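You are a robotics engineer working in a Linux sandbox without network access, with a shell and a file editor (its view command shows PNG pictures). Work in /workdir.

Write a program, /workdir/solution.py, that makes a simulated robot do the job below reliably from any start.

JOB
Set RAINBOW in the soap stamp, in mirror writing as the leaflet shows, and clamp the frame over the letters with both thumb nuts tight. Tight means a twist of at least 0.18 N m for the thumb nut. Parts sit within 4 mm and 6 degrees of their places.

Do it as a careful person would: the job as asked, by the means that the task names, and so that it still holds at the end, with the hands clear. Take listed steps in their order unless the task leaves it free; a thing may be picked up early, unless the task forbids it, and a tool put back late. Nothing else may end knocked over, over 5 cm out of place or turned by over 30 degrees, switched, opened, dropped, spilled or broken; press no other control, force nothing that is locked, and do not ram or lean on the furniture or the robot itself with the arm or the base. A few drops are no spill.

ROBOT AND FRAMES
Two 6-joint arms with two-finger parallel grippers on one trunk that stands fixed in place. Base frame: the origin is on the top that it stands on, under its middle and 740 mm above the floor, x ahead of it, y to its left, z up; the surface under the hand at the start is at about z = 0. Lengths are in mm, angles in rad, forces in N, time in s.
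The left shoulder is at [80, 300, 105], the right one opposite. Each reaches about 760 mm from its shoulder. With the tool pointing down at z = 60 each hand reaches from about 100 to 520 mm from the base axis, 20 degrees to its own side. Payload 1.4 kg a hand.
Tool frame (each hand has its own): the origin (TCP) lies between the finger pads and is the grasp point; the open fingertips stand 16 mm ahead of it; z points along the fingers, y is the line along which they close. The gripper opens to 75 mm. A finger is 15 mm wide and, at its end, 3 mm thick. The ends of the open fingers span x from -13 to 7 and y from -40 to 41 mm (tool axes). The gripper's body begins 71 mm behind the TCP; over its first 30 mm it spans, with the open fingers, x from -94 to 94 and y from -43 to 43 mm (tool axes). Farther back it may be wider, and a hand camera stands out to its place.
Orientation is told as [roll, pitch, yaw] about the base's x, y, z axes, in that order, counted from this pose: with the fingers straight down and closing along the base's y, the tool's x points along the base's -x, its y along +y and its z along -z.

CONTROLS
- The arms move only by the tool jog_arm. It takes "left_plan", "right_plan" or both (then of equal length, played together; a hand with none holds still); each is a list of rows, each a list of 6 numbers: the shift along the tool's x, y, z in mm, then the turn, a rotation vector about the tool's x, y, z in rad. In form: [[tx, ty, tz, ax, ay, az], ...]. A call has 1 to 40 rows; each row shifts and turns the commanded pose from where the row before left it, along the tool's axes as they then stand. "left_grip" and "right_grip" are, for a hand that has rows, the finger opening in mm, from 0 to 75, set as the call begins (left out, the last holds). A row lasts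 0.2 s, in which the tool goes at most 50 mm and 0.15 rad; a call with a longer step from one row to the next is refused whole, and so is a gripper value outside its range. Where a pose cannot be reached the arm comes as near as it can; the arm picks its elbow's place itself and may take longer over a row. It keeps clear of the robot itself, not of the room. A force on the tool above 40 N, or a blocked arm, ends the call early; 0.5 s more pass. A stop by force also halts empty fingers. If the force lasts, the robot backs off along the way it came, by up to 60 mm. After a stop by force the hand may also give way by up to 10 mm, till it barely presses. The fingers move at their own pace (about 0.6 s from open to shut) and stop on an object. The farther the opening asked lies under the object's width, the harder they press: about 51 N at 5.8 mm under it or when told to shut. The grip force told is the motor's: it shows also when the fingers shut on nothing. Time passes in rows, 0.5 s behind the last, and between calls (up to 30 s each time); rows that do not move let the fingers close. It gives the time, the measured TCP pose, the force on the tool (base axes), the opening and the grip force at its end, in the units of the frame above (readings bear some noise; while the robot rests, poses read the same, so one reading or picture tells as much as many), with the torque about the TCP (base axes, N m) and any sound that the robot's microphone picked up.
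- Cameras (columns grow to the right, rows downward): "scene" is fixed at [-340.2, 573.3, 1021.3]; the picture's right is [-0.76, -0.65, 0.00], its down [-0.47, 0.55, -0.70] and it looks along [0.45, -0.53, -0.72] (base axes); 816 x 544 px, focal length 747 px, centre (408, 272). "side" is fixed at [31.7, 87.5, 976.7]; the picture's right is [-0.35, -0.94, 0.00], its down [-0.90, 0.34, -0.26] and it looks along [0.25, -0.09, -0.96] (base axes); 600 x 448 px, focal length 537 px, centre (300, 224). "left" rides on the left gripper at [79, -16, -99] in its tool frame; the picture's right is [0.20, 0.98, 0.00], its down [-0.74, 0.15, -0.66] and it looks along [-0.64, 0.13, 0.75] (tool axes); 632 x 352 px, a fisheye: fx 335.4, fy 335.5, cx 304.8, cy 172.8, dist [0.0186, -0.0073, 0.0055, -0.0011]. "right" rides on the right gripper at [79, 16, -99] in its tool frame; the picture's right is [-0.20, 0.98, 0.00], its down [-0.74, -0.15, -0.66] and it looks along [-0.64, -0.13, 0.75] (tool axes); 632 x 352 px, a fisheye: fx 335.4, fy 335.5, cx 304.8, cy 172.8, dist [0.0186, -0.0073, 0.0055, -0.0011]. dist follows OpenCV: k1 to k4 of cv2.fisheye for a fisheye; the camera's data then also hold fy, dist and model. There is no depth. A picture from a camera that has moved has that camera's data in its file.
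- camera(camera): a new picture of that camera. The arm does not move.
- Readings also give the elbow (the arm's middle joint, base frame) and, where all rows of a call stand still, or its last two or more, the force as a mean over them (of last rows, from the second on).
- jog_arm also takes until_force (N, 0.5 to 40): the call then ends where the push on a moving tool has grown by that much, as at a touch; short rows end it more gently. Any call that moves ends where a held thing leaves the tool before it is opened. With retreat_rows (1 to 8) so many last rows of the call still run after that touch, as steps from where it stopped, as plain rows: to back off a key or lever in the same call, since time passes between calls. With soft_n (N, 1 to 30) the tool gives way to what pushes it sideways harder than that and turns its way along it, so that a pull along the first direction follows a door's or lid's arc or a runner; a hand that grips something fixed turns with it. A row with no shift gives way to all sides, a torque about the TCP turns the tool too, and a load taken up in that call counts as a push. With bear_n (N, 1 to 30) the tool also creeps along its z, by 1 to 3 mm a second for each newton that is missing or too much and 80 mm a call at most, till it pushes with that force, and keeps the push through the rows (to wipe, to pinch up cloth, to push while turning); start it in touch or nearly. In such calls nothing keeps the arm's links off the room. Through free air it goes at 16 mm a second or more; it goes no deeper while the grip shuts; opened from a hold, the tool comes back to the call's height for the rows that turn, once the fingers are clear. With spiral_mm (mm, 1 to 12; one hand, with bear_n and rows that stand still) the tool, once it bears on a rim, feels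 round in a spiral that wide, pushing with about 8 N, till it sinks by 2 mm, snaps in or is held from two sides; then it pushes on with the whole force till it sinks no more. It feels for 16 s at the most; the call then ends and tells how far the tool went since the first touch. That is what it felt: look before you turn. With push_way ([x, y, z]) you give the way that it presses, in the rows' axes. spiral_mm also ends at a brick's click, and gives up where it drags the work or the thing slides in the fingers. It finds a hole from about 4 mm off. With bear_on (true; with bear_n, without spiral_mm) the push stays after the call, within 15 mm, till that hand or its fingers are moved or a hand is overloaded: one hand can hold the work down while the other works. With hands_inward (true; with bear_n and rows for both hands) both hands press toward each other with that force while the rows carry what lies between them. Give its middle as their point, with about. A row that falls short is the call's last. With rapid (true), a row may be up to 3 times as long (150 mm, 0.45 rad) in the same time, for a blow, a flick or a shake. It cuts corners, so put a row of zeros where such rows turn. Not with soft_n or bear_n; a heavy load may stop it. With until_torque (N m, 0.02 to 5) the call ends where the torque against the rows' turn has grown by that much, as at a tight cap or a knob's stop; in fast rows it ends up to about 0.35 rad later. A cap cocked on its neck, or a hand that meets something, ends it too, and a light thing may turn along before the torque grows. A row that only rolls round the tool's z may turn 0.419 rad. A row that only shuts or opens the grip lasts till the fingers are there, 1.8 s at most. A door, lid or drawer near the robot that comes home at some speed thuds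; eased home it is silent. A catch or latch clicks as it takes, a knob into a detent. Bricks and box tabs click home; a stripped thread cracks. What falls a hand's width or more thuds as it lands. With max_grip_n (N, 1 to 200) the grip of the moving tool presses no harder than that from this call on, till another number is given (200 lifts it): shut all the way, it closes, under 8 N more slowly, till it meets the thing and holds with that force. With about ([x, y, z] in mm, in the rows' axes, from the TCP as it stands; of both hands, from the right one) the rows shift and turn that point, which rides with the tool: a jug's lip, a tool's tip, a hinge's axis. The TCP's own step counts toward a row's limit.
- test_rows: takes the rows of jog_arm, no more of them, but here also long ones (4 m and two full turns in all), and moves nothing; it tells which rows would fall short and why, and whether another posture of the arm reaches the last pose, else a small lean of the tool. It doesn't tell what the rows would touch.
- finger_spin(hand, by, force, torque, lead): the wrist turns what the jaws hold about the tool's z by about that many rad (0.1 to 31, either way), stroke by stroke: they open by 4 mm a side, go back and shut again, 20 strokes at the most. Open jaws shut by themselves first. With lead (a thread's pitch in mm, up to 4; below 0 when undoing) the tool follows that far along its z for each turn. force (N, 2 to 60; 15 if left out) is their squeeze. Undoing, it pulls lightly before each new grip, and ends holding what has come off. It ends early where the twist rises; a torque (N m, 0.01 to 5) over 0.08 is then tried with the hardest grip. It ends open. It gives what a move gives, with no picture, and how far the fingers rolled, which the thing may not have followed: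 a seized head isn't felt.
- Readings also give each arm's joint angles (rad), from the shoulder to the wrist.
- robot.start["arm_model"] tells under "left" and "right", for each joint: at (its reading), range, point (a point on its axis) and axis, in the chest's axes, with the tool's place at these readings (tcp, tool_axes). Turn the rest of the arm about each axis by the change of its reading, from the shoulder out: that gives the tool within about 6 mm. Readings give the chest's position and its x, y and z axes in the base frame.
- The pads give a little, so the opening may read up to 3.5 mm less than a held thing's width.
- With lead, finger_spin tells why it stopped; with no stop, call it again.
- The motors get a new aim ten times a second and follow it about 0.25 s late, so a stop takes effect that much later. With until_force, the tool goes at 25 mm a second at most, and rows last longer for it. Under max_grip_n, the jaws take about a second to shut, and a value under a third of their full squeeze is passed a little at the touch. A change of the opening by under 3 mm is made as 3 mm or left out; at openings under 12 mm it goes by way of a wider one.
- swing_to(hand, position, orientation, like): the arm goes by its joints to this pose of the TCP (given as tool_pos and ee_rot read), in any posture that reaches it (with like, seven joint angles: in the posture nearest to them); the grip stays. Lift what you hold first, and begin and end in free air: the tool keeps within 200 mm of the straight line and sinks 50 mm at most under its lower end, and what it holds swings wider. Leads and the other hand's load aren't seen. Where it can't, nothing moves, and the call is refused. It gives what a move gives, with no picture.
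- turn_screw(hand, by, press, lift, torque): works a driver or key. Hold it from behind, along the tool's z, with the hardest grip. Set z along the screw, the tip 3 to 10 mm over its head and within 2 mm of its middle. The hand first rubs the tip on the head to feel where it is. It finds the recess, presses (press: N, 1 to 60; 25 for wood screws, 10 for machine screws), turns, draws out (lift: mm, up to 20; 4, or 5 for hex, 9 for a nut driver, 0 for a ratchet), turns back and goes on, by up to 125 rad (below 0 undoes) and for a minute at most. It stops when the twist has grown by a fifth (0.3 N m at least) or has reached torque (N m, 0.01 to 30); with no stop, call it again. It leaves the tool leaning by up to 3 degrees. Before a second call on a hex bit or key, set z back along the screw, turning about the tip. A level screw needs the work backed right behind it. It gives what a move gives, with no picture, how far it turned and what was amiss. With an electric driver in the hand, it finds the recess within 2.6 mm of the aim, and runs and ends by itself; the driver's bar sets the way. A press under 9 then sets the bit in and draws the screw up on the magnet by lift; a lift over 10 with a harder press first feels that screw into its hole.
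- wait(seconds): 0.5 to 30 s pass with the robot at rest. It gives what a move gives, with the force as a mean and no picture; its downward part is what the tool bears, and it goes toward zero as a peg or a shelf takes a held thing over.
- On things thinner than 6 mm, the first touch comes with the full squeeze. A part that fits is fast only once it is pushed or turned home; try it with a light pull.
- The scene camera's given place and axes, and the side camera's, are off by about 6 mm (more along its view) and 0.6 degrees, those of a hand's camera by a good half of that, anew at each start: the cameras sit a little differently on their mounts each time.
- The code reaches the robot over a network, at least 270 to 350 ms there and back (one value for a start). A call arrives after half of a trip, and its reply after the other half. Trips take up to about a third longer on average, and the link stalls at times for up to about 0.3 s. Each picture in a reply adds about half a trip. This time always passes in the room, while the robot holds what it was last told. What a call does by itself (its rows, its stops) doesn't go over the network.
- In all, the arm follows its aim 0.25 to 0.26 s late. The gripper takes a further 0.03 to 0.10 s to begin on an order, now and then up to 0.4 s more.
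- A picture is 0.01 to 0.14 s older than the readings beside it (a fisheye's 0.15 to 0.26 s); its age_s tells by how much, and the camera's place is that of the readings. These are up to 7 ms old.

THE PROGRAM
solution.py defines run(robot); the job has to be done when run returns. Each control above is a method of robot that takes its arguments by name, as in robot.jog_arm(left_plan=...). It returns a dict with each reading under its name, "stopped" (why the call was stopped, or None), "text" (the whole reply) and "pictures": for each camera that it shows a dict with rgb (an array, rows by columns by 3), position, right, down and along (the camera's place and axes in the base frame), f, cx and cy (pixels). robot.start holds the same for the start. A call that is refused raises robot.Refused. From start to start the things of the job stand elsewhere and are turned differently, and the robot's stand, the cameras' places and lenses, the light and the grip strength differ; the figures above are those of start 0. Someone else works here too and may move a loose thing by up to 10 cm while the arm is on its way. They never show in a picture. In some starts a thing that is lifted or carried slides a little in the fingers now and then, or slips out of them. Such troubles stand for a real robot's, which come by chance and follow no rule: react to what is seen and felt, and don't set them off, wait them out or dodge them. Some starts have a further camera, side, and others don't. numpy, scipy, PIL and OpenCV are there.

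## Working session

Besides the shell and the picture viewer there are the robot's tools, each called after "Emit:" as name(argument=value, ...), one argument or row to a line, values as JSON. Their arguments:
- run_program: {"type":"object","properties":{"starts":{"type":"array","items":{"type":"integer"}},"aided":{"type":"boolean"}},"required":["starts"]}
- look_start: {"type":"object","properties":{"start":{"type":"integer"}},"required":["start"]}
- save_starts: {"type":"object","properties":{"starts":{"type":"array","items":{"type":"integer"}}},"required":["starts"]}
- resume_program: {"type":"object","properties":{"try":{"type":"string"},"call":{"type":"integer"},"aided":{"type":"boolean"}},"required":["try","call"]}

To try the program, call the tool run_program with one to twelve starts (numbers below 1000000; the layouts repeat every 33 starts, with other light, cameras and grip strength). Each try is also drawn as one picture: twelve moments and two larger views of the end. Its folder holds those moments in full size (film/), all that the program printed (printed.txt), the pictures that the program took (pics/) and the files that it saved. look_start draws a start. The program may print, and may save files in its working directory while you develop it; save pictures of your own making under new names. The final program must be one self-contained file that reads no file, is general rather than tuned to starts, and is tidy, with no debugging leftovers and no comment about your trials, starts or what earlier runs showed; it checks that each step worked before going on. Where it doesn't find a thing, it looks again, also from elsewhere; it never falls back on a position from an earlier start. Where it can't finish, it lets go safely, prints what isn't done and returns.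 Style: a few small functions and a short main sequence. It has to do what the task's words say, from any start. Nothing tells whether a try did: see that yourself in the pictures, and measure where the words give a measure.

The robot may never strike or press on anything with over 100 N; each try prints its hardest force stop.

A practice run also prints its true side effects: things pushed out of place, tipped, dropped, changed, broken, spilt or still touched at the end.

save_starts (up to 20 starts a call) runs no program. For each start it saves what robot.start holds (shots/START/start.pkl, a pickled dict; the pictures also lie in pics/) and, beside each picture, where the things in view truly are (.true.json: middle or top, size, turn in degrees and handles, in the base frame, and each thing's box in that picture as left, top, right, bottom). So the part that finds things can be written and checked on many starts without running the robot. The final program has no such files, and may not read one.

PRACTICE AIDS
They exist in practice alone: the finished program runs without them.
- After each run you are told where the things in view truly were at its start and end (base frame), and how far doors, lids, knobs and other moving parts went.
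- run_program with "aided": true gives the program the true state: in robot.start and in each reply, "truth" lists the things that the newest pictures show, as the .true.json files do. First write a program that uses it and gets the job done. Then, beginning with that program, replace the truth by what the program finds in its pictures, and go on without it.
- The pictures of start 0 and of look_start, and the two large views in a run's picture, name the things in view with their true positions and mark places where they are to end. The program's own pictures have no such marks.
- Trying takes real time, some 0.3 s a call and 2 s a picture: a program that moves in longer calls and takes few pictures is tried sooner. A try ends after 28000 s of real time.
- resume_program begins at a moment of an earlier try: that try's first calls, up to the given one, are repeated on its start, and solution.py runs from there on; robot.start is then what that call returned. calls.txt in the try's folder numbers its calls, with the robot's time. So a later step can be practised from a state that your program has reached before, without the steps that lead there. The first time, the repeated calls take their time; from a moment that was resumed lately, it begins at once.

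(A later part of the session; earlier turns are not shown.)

```bash
cd /workdir; ls; ls w src runs | head -150; wc -l src/*.py
```

```text
pics
runs
shots
solution.py
src
start0
w
runs:
003_start11
004_start0
005_start0
005_start3
006_start10
006_start14
006_start18
006_start3
007_start10
008_start10
008_start14
009_start10
010_start10
011_start0
011_start14
011_start3
012_start0
013_start0
014_start0
014_start10
015_start0
016_start0
016_start10
017_start10
018_start0
019_start0
020_start0
021_start0
022_start0
023_start0
024_start0
025_start0
026_start0
027_start0
028_start0
029_start0
030_start1
030_start11
030_start2
030_start28
030_start7
030_start9
031_start0
032_start1
032_start11
032_start16
032_start2
032_start24
032_start27
032_start28
032_start29
032_start31
032_start4
032_start5
032_start9
033_start4
034_start4
035_start0
036_start11
036_start24
036_start27
036_start28
036_start4
037_start11
038_start12
038_start13
038_start15
038_start17
038_start6
038_start8
039_start19
039_start20
039_start21
039_start22
039_start23
039_start25
039_start26
039_start30
040_start23
041_start23
042_start23
043_start23
044_start23
045_start34
045_start35
045_start37
045_start40
045_start44
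045_start55
045_start56
045_start62
045_start64
045_start65
046_start64
047_start64
048_start65

src:
a_geo.py
b_shape.py
c_view.py
d_arm.py
e_world.py
f_plan.py
g_grasp.py
h_skill.py
y_main.py
z_debug.py

w:
V.pkl
V2.pkl
V3.pkl
a.png
acq.pkl
acq.py
after.py
arm0.py
b.png
brief.sh
build.sh
cal1.py
cal2.py
cal3.py
cal4.py
calls.py
core.py
crop.py
crops.py
e1.py
e2.py
e3.py
e4.py
e5.py
e6.py
ed.py
edge.pkl
edge2.pkl
fake.py
fing.py
fit1.py
fit2.py
idle.py
k1.py
k2.py
k3.py
k4.py
k5.py
k6.py
   86 src/a_geo.py
  133 src/b_shape.py
  262 src/c_view.py
  234 src/d_arm.py
  228 src/e_world.py
  159 src/f_plan.py
  121 src/g_grasp.py
  304 src/h_skill.py
   51 src/y_main.py
  101 src/z_debug.py
 1679 total
```

```bash
cd /workdir; sed -n '/mount nut 1/,$p' runs/047*/dbg.txt | cut -c1-260 | head -80; cat runs/047*/printed.txt | tail -30
```

```text
==== mount nut 1 at call 351
trouble no way to take nut 1
#8 c358 look l [339.  95. 115.] ['nut 1']: ?rack[312,-42].74 rack .66m.73/1/.98/0 ?nut 1[344,97].82 nut 1 .90m.79/1/.62/1
trouble no way to take nut 1
#9 c361 look l [346.  97. 116.] ['nut 1']: ?rack[313,-43].76 rack .65m.74/1/.99/0 ?nut 1[344,98].83 nut 1 .90m.79/1/.78/1
trouble no way to take nut 1
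#10 c364 look l [343.  99. 112.] ['nut 1']: ?rack[313,-41].74 rack .65m.73/1/.99/0 ?nut 1[344,98].82 nut 1 .87m.78/1/.73/1
trouble no way to take nut 1
#11 c367 look l [343.  98. 114.] ['nut 1']: ?rack[312,-47].75 rack .64m.73/1/.91/0 ?nut 1[344,97].81 nut 1 .92m.79/1/.60/1
trouble no way to take nut 1
#12 c370 look l [345.  97. 116.] ['nut 1']: ?rack[313,-44].76 rack .64m.73/1/1/0 ?nut 1[344,98].82 nut 1 .91m.80/1/.77/2
trouble no way to take nut 1
#13 c373 look l [345.  96. 116.] ['nut 1']: ?rack[313,-43].76 rack .64m.73/1/.99/0 ?nut 1[344,98].81 nut 1 .90m.79/1/.72/1
trouble no way to take nut 1
#14 c376 look l [345.  98. 116.] ['nut 1']: ?rack[313,-42].76 rack .63m.73/1/.99/0 ?nut 1[344,99].83 nut 1 .89m.79/1/.80/1
trouble no way to take nut 1
#15 c379 look l [344. 100. 112.] ['nut 1']: ?rack[313,-44].74 rack .63m.73/1/.91/0 ?nut 1[344,98].80 nut 1 .89m.78/1/.70/1
trouble no way to take nut 1
#16 c382 look l [345. 100. 116.] ['nut 1']: ?rack[313,-43].75 rack .64m.73/1/.99/0 ?nut 1[344,98].82 nut 1 .88m.78/1/.65/1
trouble no way to take nut 1
#17 c385 look l [344.  99. 116.] ['nut 1']: ?rack[313,-41].73 rack .62m.72/1/.99/0 ?nut 1[344,98].81 nut 1 .88m.77/1/.72/1
trouble no way to take nut 1
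#18 c388 look l [344.  98. 116.] ['nut 1']: ?rack[313,-43].75 rack .63m.72/1/.91/0 ?nut 1[344,98].82 nut 1 .89m.79/1/.77/1
trouble no way to take nut 1
Trying again: no way to take nut 1.
Trying again: no way to take nut 1.
Trying again: no way to take nut 1.
Trying again: no way to take nut 1.
Trying again: no way to take nut 1.
Trying again: no way to take nut 1.
Trying again: no way to take nut 1.
Trying again: no way to take nut 1.
Trying again: no way to take nut 1.
Trying again: no way to take nut 1.
Trying again: no way to take nut 1.
Trying again: no way to take nut 1.
Not done: nut 1 could not be put in its place
cpu 28 MB 178
```

```bash
cd /workdir/src; cat a_geo.py b_shape.py c_view.py
```

```text
import functools
from contextlib import suppress

import cv2
import numpy as np
from scipy import ndimage
from scipy.spatial import ConvexHull
from scipy.spatial.transform import Rotation

X, Y, Z = np.eye(3)
DEG = np.pi / 180


# ---------------------------------------------------------------- geometry

def pose(place=(0, 0, 0), turn=(0, 0, 0)):
    """4x4 poses from places and rotation vectors; leading axes broadcast."""
    place, turn = np.broadcast_arrays(np.asarray(place, float), np.asarray(turn, float))
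    out = np.zeros(place.shape[:-1] + (4, 4))
    out[..., :3, :3] = Rotation.from_rotvec(turn.reshape(-1, 3).copy()).as_matrix().reshape(turn.shape + (3,))
    out[..., :3, 3], out[..., 3, 3] = place, 1
    return out


def turn(axis, angle):
    return pose(turn=np.multiply.outer(angle, axis))


def twist(six):
    return pose(six[..., :3], six[..., 3:])


def untwist(m):
    return np.concatenate([m[..., :3, 3], Rotation.from_matrix(m[..., :3, :3]).as_rotvec()], -1)


def grid(*axes):
    return np.stack(np.meshgrid(*axes, indexing="ij"), -1).reshape(-1, len(axes)).astype(float)


def carry(m, points):
    return points @ np.swapaxes(m[..., :3, :3], -1, -2) + m[..., None, :3, 3]


def between(a, b, steps):
    """Poses on the straight way from a (left out) to b."""
    return a @ twist(np.linspace(0, 1, steps + 1)[1:, None] * untwist(inv(a) @ b))


def alike(a, b, distance, angle):
    change = untwist(inv(a) @ b)
    return norm(change[:3]) < distance and norm(change[3:]) < angle


inv, norm = np.linalg.inv, np.linalg.norm
DOWN = turn(Y, np.pi)


# ---------------------------------------------------------------- kinematics

LINKS = pose([(0, 0, 0), (20, 0, 0), (0, 0, 264), (-60, 0, 245), (0, 0, 74), (0, 0, 0), (44, 0, 166.25)])
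AXES = [Z, Y, Y, Y, X, Z]
LOW, HIGH = np.array([(-2.5, -1.536, 0.35, -1.536, -1.536, -2.059), (2.5, 2.059, 3.054, 1.536, 1.536, 2.059)])


def forward(q, joints=6):
    """The tool's pose in the arm's own frame, or that of one of its links."""
    m = np.eye(4)
    for i in range(joints):
        m = m @ LINKS[i] @ turn(AXES[i], q[..., i])
    return m @ LINKS[joints]


def inverse(m):
    """The joint angles for poses in the arm's own frame, elbow up."""
    x, y, z = np.moveaxis((m @ inv(LINKS[6]))[..., :3, 3], -1, 0)
    swing = np.arctan2(y, x)
    r = turn(Z, -swing) @ m
    pitch = np.arctan2(r[..., 0, 2], r[..., 2, 2]) % (2 * np.pi)
    out, up = np.hypot(x, y) - 20 - 74 * np.sin(pitch), z - 74 * np.cos(pitch)
    upper, fore = 264, np.hypot(60, 245)
    bend = np.arccos(np.clip((out ** 2 + up ** 2 - upper ** 2 - fore ** 2) / (2 * upper * fore), -1, 1))
    shoulder = np.arctan2(out, up) - np.arctan2(fore * np.sin(bend), upper + fore * np.cos(bend))
    elbow = bend + np.arctan2(60, 245)
    return np.stack([swing, shoulder, elbow, pitch - shoulder - elbow,
                     np.arcsin(np.clip(-r[..., 1, 2], -1, 1)), np.arctan2(r[..., 1, 0], r[..., 1, 1])], -1)


# ---------------------------------------------------------------- shapes

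def box(x, y, low, high):
    return grid((-x / 2, x / 2), (-y / 2, y / 2), (low, high))


def disc(radius, low, high, x=0, sides=16):
    angle, z = grid(np.arange(sides) * 2 * np.pi / sides, (low, high)).T
    return np.c_[x + radius * np.cos(angle), radius * np.sin(angle), z]


def unit(v):
    return v / (norm(v, axis=-1, keepdims=True) + 1e-12)


def depth(solid, points):
    """How far points lie outside a convex solid that is given by its planes."""
    return (points @ solid[:, :3].T + solid[:, 3]).max(-1)


def edge_samples(corners, step):
    """Rows of (point, tangent, normal of one face, normal of the other) along a convex solid's edges."""
    hull, rows = ConvexHull(corners), []
    for i, j in ((i, j) for i, near in enumerate(hull.neighbors) for j in near if i < j):
        left, right = hull.equations[[i, j], :3]
        a, b = corners[np.intersect1d(*hull.simplices[[i, j]])]
        count = max(1, round(norm(b - a) / step)) if left @ right < 0.999 else 0
        rows += [(a + (b - a) * (k + 0.75) / (count + 0.5), unit(b - a), left, right) for k in range(count)]
    return np.array(rows)


def face_samples(corners, step):
    """Rows of (point, normal) spread evenly over a convex solid."""
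    hull = ConvexHull(corners)
    a, b, c = np.swapaxes(corners[hull.simplices], 0, 1)
    share = np.cumsum(np.r_[0, norm(np.cross(b - a, c - a), axis=1) / 2 / step ** 2])
    n = np.arange(0.5, share[-1])
    face, part = np.divmod(np.interp(n, share, np.arange(len(share))), 1)
    k, u, v = face.astype(int), np.sqrt(part)[:, None], (n * 0.618 % 1)[:, None]
    return np.stack([a[k] + u * (b[k] - a[k] + v * (c[k] - b[k])), hull.equations[k, :3]], 1)


class Shape:
    """A rigid body of convex parts. `patches` paint the faces inside them in another colour."""

    def __init__(self, colour, parts, step, holes=(), patches=(), rests=(np.eye(4),), rounding=0.0):
        planes = lambda corners: np.unique(ConvexHull(corners).equations.round(6), axis=0)
        self.colour, self.parts, self.step, self.rounding = colour, parts, step, rounding
        self.corners = np.vstack(parts)
        self.solids = [planes(part) for part in parts]
        self.middle = (self.corners.min(0) + self.corners.max(0)) / 2
        self.radius = norm(self.corners - self.middle, axis=1).max()
        self.skin = self.exposed([face_samples(part, step) for part in parts])
        self.outline = edge_samples(self.corners, step * 1.5)
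        self.edges = self.exposed([edge_samples(part, min(step / 2, 4)) for part in parts])
        self.edges[:, 0] -= rounding * unit(self.edges[:, 2] + self.edges[:, 3])
        for hole in holes:
            rim = edge_samples(hole, 3)
            rim[:, 2:] = np.where(abs(rim[:, 2:, 2:]) > 0.9, rim[:, 2:], 0)
            self.edges = np.vstack([self.edges, rim[rim[:, 2:, 2].any(1)]])
        self.paint = np.full(len(self.skin), COLOURS.index(colour))
        for other, patch in patches:
            self.paint[depth(planes(patch), self.skin[:, 0]) < 0.1] = COLOURS.index(other)
        self.pale = np.isin(self.paint, [COLOURS.index("white"), COLOURS.index("wood")])
        self.rests = self.grounded(np.array(rests))

    def distance(self, points):
        """About how far points lie outside the shape."""
        return np.min([depth(solid, points) for solid in self.solids], 0)

    def bottom(self, poses):
        return carry(poses, self.corners)[..., 2].min(-1)

    def grounded(self, poses, level=0):
        """The poses, shifted up or down until the shape touches that level."""
        return pose(np.multiply.outer(level - self.bottom(poses), Z)) @ poses

    def exposed(self, samples):
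        """Drops the samples of each part that touch another part."""
        return np.vstack([rows[np.all([(depth(solid, rows[:, 0]) > 0.05) | (i == j)
                                       for j, solid in enumerate(self.solids)], 0)] for i, rows in enumerate(samples)])


HUES = dict(red=(0.37, 0.275), orange=(0.235, 0.335), yellow=(0.075, 0.37), green=(-0.235, 0.18), teal=(-0.21, -0.06),
            blue=(-0.08, -0.21), purple=(0.12, -0.11), brass=(0.14, 0.32), wood=(0.06, 0.135), grey=(0, 0.035))
WOOD = np.float32([125, 98, 68])
COLOURS = [*HUES, "white", "black", "beech"]

LETTERS = dict(R=("red", 13), A=("orange", 14), I=("yellow", 10), N=("green", 14), B=("teal", 13), O=("blue", 14),
               W=("purple", 17))
TALL, FLOOR, DECK, POCKET, STUD, STUD_TOP = 29, 17, 22, 98, 88, 40


def block_shape(colour, width):
    rests = [np.eye(4), turn(X, np.pi)] + [turn(axis, side * angle * DEG) for axis, angle in ((Y, 90), (X, 100))
                                           for side in (1, -1)]
    return Shape(colour, [box(width, 20, 6, TALL), box(width, 28, 0, 6)], 3.6, rests=rests, rounding=0.2,
                 patches=[("white", box(20, 22, TALL, TALL + 1))])


@functools.cache
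def fingers(opening):
    """Both fingers in the tool's frame, from their cross-sections."""
    cuts = [(16, (-5, 4.2), (0, 2.2)), (8, (-13, 5.8), (0, 4.2)), (-10.4, (-29.3, 5.8), (0.9, 7.6)),
            (-50.4, (-65.3, 5.8), (3.4, 24.2))]
    cuts = [grid(x, y, [z]) + Y * opening / 2 for z, x, y in cuts]
    shape = Shape("black", [np.vstack(pair) * (1, side, 1) for pair in zip(cuts, cuts[1:]) for side in (1, -1)], 6)
    shape.outline = shape.edges = shape.edges[shape.edges[:, 0, 2] > -42]
    return shape


@functools.cache
def hand_points(opening):
    """Points on the hand's outside in the tool's frame: fingers, their carriers, body, camera and wrist."""
    parts = [box(96, opening + 80, -72, -52) - 42 * X, box(102, 94, -101, -72) - 43 * X,
             box(34, 66, -125, -86) + 80 * X, disc(38, -250, -101, -44, 8)]
    parts = fingers(opening).parts + parts
    return np.vstack(parts + [edge_samples(part, np.interp(part[:, 2].min(), (-70, -10), (25, 3)))[:, 0] for part in parts])


HAND_HULL = hand_points(34)[ConvexHull(hand_points(34)).vertices]
WINDOW = box(99, 21.7, 0, 8)
STAMP = Shape("white", [box(210, 44, 0, DECK)] + [disc(2.7, DECK, STUD_TOP, x, 8) for x in (-STUD, STUD)], 11,
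              holes=[box(POCKET, 29.2, FLOOR, DECK)])
BRACKETS = Shape("black", [box(30, 67, 0, 12) + x * X for x in (-102, 102)], 20)
FRAME = Shape("black", [box(204, 40, 0, 8)], 9, holes=[WINDOW], patches=[("wood", WINDOW)])
NUT = Shape("brass", [disc(12.5, 0, 12)], 3.6, rounding=0.35, patches=[("black", disc(2.5, 0, 12))])
RACK = Shape("beech", [box(216, 44, 0, 12)], 11)
PALM = Shape("black", [box(102, 150, -101, -54) - 43 * X], 40)
TRUNK = Shape("black", [disc(50, 0, 90), disc(30, 90, 600)], 60)
FOOT = Shape("black", [box(76, 204, 0, 10), disc(36, 10, 80), disc(20, 80, 190)], 40)


# ---------------------------------------------------------------- pictures

def hue(rgb):
    r, g, b = np.moveaxis(rgb / (rgb.sum(-1, keepdims=True) + 6), -1, 0)
    return np.stack([(r - g) / 2 ** 0.5, (r + g - 2 * b) / 6 ** 0.5], -1)


def ramp(value, start, end):
    return np.clip((value - start) / (end - start), 0, 1)


def colour_maps(rgb, cast):
    """For each of COLOURS, how well each pixel fits it. The wooden top, of about the hue `cast`, is the white balance."""
    rgb = cv2.GaussianBlur(rgb, (0, 0), 0.6)
    glare = ramp(rgb[..., 0], 238, 248) * ramp(rgb[..., 1] - rgb[..., 2], 20, 35)
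    wood = np.float32((norm(hue(rgb) - cast, axis=-1) < 0.04) & (rgb.sum(-1) > 110))[..., None]
    mean = ((rgb * wood).sum((0, 1)) + 1000 * WOOD) / (wood.sum() + 1000)
    top = (cv2.blur(rgb * wood, (91, 91)) + 0.05 * mean) / (cv2.blur(wood, (91, 91))[..., None] + 0.05)
    tint, light = hue(rgb * WOOD / mean), rgb.sum(-1) / top.sum(-1)
    centres = dict(HUES, wood=hue(top * WOOD / mean))
    far = np.array([((tint - np.float32(centre)) ** 2).sum(-1) for centre in centres.values()])
    maps = np.exp((far.min(0) - far) / 0.0015)
    maps = dict(zip(HUES, maps / maps.sum(0)))
    maps["yellow"], maps["brass"] = (np.maximum(maps[one] + 0.6 * maps[other], glare)
                                     for one, other in (("yellow", "brass"), ("brass", "yellow")))
    pale = maps["wood"] * ramp(light, 1.5, 1.9)
    maps["wood"] = maps["wood"] - pale
    maps["white"] = cv2.morphologyEx(maps["grey"] * ramp(light, 0.7, 1.1) + pale, cv2.MORPH_CLOSE, np.ones((3, 3)))
    maps["black"] = (maps["grey"] + maps["wood"] * ramp(light, 0.5, 0.35)) * ramp(light, 1.15, 0.85)
    maps["beech"] = maps["wood"] * ramp(light, 1.05, 1.2)
    return np.float32(list(maps.values()))


CONTRASTS = np.float32([(0.58, 0.58, 0.58), (1.4, -1.4, 0), (0.8, 0.8, -1.6)]).T


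def line_maps(rgb):
    """For each of eight directions, how near each pixel is to a clear edge that runs that way (0 to 1)."""
    level = cv2.GaussianBlur(rgb, (0, 0), 0.9) @ CONTRASTS
    down, right = np.gradient(level, axis=(0, 1)) / np.sqrt(level[..., :1].clip(0) + 30)
    doubled = ((down - 1j * right) ** 2).sum(-1)
    strength, maps = np.minimum(np.sqrt(abs(doubled)) * 1.2, 1) ** 2, []
    for angle in np.arange(8) * np.pi / 4:
        near = np.float32(strength * np.exp(3 * np.cos(np.angle(doubled) - angle) - 3))
        for _ in range(8):
            near = np.maximum(near, 0.75 * cv2.dilate(near, None))
        maps.append(cv2.GaussianBlur(near, (0, 0), 1))
    return np.array(maps)


def camera_pose(picture):
    axes = np.transpose([picture["right"], picture["down"], picture["along"]])
    return pose(picture["position"], Rotation.from_matrix(axes).as_rotvec())


class View:
    """A fisheye picture. place(x) is the camera's pose for the estimator's state x."""

    def __init__(self, picture, place, cast):
        self.rgb, self.place = np.float32(picture["rgb"]), place
        self.focal = np.array([picture["f"], picture["fy"]])
        self.centre, self.bend = np.array([picture["cx"], picture["cy"]]), picture["dist"]
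        self.maps, self.lines = colour_maps(self.rgb, cast), line_maps(self.rgb)
        self.bare = self.maps[COLOURS.index("wood")].copy()
        self.dull = self.maps[[COLOURS.index(name) for name in ("wood", "grey", "white")]].sum(0).clip(0, 1)
        self.rays = self.pixel_rays()
        self.free = np.pad(np.full(np.subtract(self.rays.shape[:2], 2), 1e4, np.float32), 1)
        self.layers, self.seen = {}, set()
        self.focus(None)

    def stretch(self, angle):
        return angle * np.polyval([*self.bend[::-1], 1], angle ** 2)

    def project(self, points):
        off = np.hypot(points[..., :1], points[..., 1:2]) + 1e-9
        return points[..., :2] * (self.stretch(np.arctan2(off, points[..., 2:])) / off) * self.focal + self.centre

    def pixel_rays(self):
        """The line of sight of every second pixel."""
        flat = (np.stack(np.indices(self.rgb.shape[:2])[::-1, ::2, ::2], -1) + 0.5 - self.centre) / self.focal
        angles = np.linspace(0, 1.5, 400)
        angle = np.interp(norm(flat, axis=-1, keepdims=True), self.stretch(angles), angles)
        return np.float32(np.concatenate([unit(flat) * np.sin(angle), np.cos(angle)], -1))

    def pixels(self, points):
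        """Rows and columns of points in the camera's frame, and whether nothing known hides them."""
        at = (self.project(points) + 0.5).astype(int)
        row, column = at[..., 1].clip(0, self.rgb.shape[0] - 1), at[..., 0].clip(0, self.rgb.shape[1] - 1)
        return row, column, np.einsum("...i,...i", points, points) < self.near[row // 2, column // 2] ** 2

    def sample(self, at):
        flat = np.float32(at).reshape(len(at), -1, 2)
        return cv2.remap(self.rgb, flat, None, cv2.INTER_LINEAR).reshape(at.shape[:-1] + (3,))

    def draw(self, key, shape, place, margin):
        """Notes how far away a shape, grown by the margin, stands in each pixel."""
        layer = self.layers[key] = self.free.copy()
        for part, solid in zip(shape.parts, shape.solids):
            corners = carry(place, part)
            middle = corners.mean(0)
            sine = (norm(corners - middle, axis=1).max() + 2 * margin) / norm(middle)
            cone = self.rays @ unit(middle) > (np.sqrt(1 - sine ** 2) if sine < 1 else -1)
            hit = first_hit(solid @ inv(place) - (0, 0, 0, margin), np.zeros(3), self.rays[cone])
            layer[cone] = np.minimum(layer[cone], hit)

    def focus(self, key, shaded=False):
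        """From now on, everything drawn but this counts as hiding what lies behind it.
        In the hand's shade, pale faces may look like wood."""
        self.shade = 0.85 * shaded
        self.near = np.min([self.free] + [layer for other, layer in self.layers.items() if other is not key], 0)


def first_hit(solid, eye, rays):
    """After how many of its lengths each ray from the eye enters a convex solid; inf if never."""
    rate = rays @ solid[:, :3].T + 1e-12
    cross = -(solid[:, :3] @ eye + solid[:, 3]) / rate
    enter, leave = np.where(rate < 0, cross, 0).max(1), np.where(rate > 0, cross, np.inf).min(1)
    return np.where(enter < leave, enter, np.inf)


def faces(eye, points, normals):
    return eye @ normals.T - (points * normals).sum(1)


def match(view, shape, poses):
    """For poses in the camera's frame: how well the shape's colours fill its outline and stop there (-1 to 1),
    and the share of it that is in sight."""
    eye = inv(poses)[:, :3, 3]
    points, normals = np.swapaxes(shape.skin, 0, 1)
    facing = faces(eye, points, normals).clip(0)
    row, column, clear = view.pixels(carry(poses, points))
    seen = facing * clear
    fill = np.maximum(view.maps[shape.paint, row, column], shape.pale * view.shade * view.dull[row, column])
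    inside = (seen * fill).sum(1) / (seen.sum(1) + 1e-6)
    points, _, left, right = np.swapaxes(shape.outline, 0, 1)
    row, column, clear = view.pixels(carry(poses, points + (left + right) * shape.step * 0.5))
    brink = clear * (faces(eye, points, left) * faces(eye, points, right) < 0)
    outside = (brink * view.maps[COLOURS.index(shape.colour), row, column]).sum(1) / (brink.sum(1) + 1)
    return inside - outside, seen.sum(1) / (facing.sum(1) + 1e-6)


def showing(edges, eye):
    """Which edges face the eye; blunt ones show only as part of the outline."""
    points, _, left, right = np.swapaxes(edges, 0, 1)
    one, other = faces(eye, points, left) > 0, faces(eye, points, right) > 0
    return np.where((left * right).sum(1) > 0.6, one != other, one | other)


def merit(view, shape, poses):
    """How well both the colours and the edges of a shape fit at these poses in the camera's frame."""
    fit, share = match(view, shape, poses)
    edges = shape.edges[::1 + len(shape.edges) // 160]
    points = carry(poses, edges[:, 0])
    way = view.project(carry(poses, edges[:, 0] + edges[:, 1])) - view.project(points)
    slant = np.round(np.arctan2(way[..., 1], way[..., 0]) * 8 / np.pi).astype(int) % 8
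    row, column, clear = view.pixels(points)
    shown = clear * showing(edges, inv(poses)[:, :3, 3])
    return (fit + (shown * view.lines[slant, row, column]).sum(1) / (shown.sum(1) + 5)) * share ** 0.25 / 2


def climb(view, shape, poses, vary, to_camera=np.eye(4), rounds=11, count=90):
    """The best fitting pose near the given ones, and its worth; vary(poses, random numbers) makes new ones."""
    for i in range(rounds + 1):
        worth = merit(view, shape, to_camera @ poses)
        best = poses[np.argsort(-worth)[:6]]
        poses = np.vstack([best, vary(best[np.arange(count) % len(best)], RANDOM.normal(0, 0.76 ** i, (count, 6)))])
    return best[0], worth.max()


def nudge(poses, six, shape):
    """Shifts poses and turns them about the shape's middle, in the axes that they are given in."""
    middles = carry(poses, shape.middle[None])[..., 0, :]
    return pose(middles + six[..., :3], six[..., 3:]) @ pose(-middles) @ poses


def resting(shape, spots, count):
    """Random resting poses with the shape's middle over one of the spots; it stands upright in many."""
    rests = shape.rests[RANDOM.integers(-2, len(shape.rests), count).clip(0)]
    turns = np.outer(RANDOM.uniform(-np.pi, np.pi, count), Z)
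    centred = pose(-carry(rests, shape.middle[None])[:, 0] * (1, 1, 0)) @ rests
    return pose(spots[RANDOM.integers(len(spots), size=count)], turns) @ centred


def leaning(view, to_camera, shape, place):
    """The best fitting pose of a shape that is tilted out of a resting pose, and its worth."""
    def vary(poses, six):
        poses = nudge(poses, six * (2, 2, 2, 0.15, 0.15, 0.15), shape)
        return shape.grounded(poses, shape.bottom(poses).clip(0, shape.bottom(place)))

    tilted, worth = climb(view, shape, place[None], vary, to_camera, 14)
    return tilted, (worth - 0.06) * (tilted[2, :3] @ place[2, :3] < 0.985)


def search(view, camera, shape, spots):
    """The best fitting poses of a shape over the given spots of the top, with their worth. A block may also lean."""
    to_camera, found, tilted = inv(camera), [], []
    shows = cv2.blur(view.maps[COLOURS.index(shape.colour)], (int(shape.step * 3),) * 2) > 0.4
    shows &= cv2.blur(view.bare, (int(shape.radius + 60),) * 2) > 0.15
    row, column, clear = view.pixels(carry(to_camera, spots + Z * shape.middle[2]))
    spots = spots[shows[row, column] & clear]
    if len(spots) < 3:
        return found
    poses = resting(shape, spots, 500 * int(np.clip(len(spots) / 20, 3, 12)))
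    fit, share = np.hstack([match(view, shape, to_camera @ some) for some in np.split(poses, len(poses) // 500)])
    worth = fit * np.sqrt(share)
    poses = poses[np.argsort(-worth)][:(worth > 0.25).sum()]
    steps = shape.step * np.array([1, 1, 0, 0, 0, 1.5 / shape.radius])
    while len(poses) and len(found) < 6:
        middles, upright = carry(poses, shape.middle[None])[:, 0], poses[:, 2, 2] > 0.9
        close = (norm(middles - middles[0], axis=1) < max(25, shape.radius * 0.4)) & (upright == upright[0])
        place, worth = climb(view, shape, poses[close][:200], lambda m, six: nudge(m, six * steps, shape), to_camera)
        found.append((place, worth))
        if len(shape.rests) > 1 and worth > (0.42 if upright[0] else 0.48):
            tilted.append(leaning(view, to_camera, shape, place))
        poses = poses[~close]
    return sorted(found + tilted, key=lambda item: -item[1])


def visible_edges(view, shape, place, height):
    """Points and tangents of the edges that show with the shape at this place in the camera's frame.
    height(points) tells how far its points lie over the top, which hides the lowest edges."""
    eye = inv(place)[:3, 3]
    points, tangents = shape.edges[:, 0], shape.edges[:, 1]
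    keep = showing(shape.edges, eye) & (height(points) > 2.5) & view.pixels(carry(place, points))[2]
    for solid in shape.solids:
        keep &= first_hit(solid + (0, 0, 0, 0.8), eye, points - eye) > 1
    return points[keep], tangents[keep]


def edge_offsets(view, at, across, reach):
    """How far from each pixel, along its normal, the nearest clear edge lies, and how strong it is."""
    offsets = np.arange(-reach - 1.5, reach + 1.6, 0.5)
    along = np.multiply.outer([-1.2, 0, 1.2], across[:, ::-1] * (1, -1))
    strips = view.sample(at[:, None, None] + offsets[:, None, None] * across[:, None, None] + along.swapaxes(0, 1)[:, None])
    level = strips.mean(2) @ CONTRASTS
    slope = level[:, 3:-1] - level[:, 1:-3] + (level[:, 4:] - level[:, :-4]) / 2
    strength = norm(slope, axis=-1) / np.sqrt(level[:, 2:-2, 0] + 30)
    before, here, after, offsets = strength[:, :-2], strength[:, 1:-1], strength[:, 2:], offsets[3:-3]
    peak = here * ((here >= before) & (here > after))
    best = np.arange(len(at)), (np.minimum(peak, 3 + peak / 5) * np.exp(-(offsets / reach) ** 2)).argmax(1)
    fine = (before - after)[best] / ((before + after - 2 * here)[best] - 1e-9)
    return offsets[best[1]] + fine.clip(-1, 1) / 4, peak[best]


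def edge_terms(view, shape, place, points, tangents, reach):
    """The normal equations for the twist that lays these edge points on the picture's edges, and the share
    of them that lie on one. Rounded edges make the shape's size, and so its distance, uncertain."""
    at = view.project(carry(place, points))
    across = unit(view.project(carry(place, points + tangents * 0.1)) - at)[:, ::-1] * (-1, 1)
    offset, strength = edge_offsets(view, at, across, reach)
    rate = ((view.project(carry(place @ twist(np.eye(6) * 1e-3), points)) - at) * across).sum(-1) * 1e3
    weight = (strength / 2 - 0.3).clip(0, 1) / (1 + (3 * offset / reach) ** 2)
    weight *= 2 * min(1, 40 / (weight.sum() + 1e-9))
    farther = place[:3, 3] @ place[:3, :3] @ rate[:3] * shape.rounding ** 2 / 3.5
    unexplained = np.eye(len(at)) - np.outer(farther, weight * farther) / (1 + weight @ farther ** 2)
    offset = unexplained @ offset
    return rate * weight @ unexplained @ rate.T, rate @ (weight * offset), np.mean((strength > 1) & (abs(offset) < 0.9))


RANDOM = np.random.default_rng(0)
```

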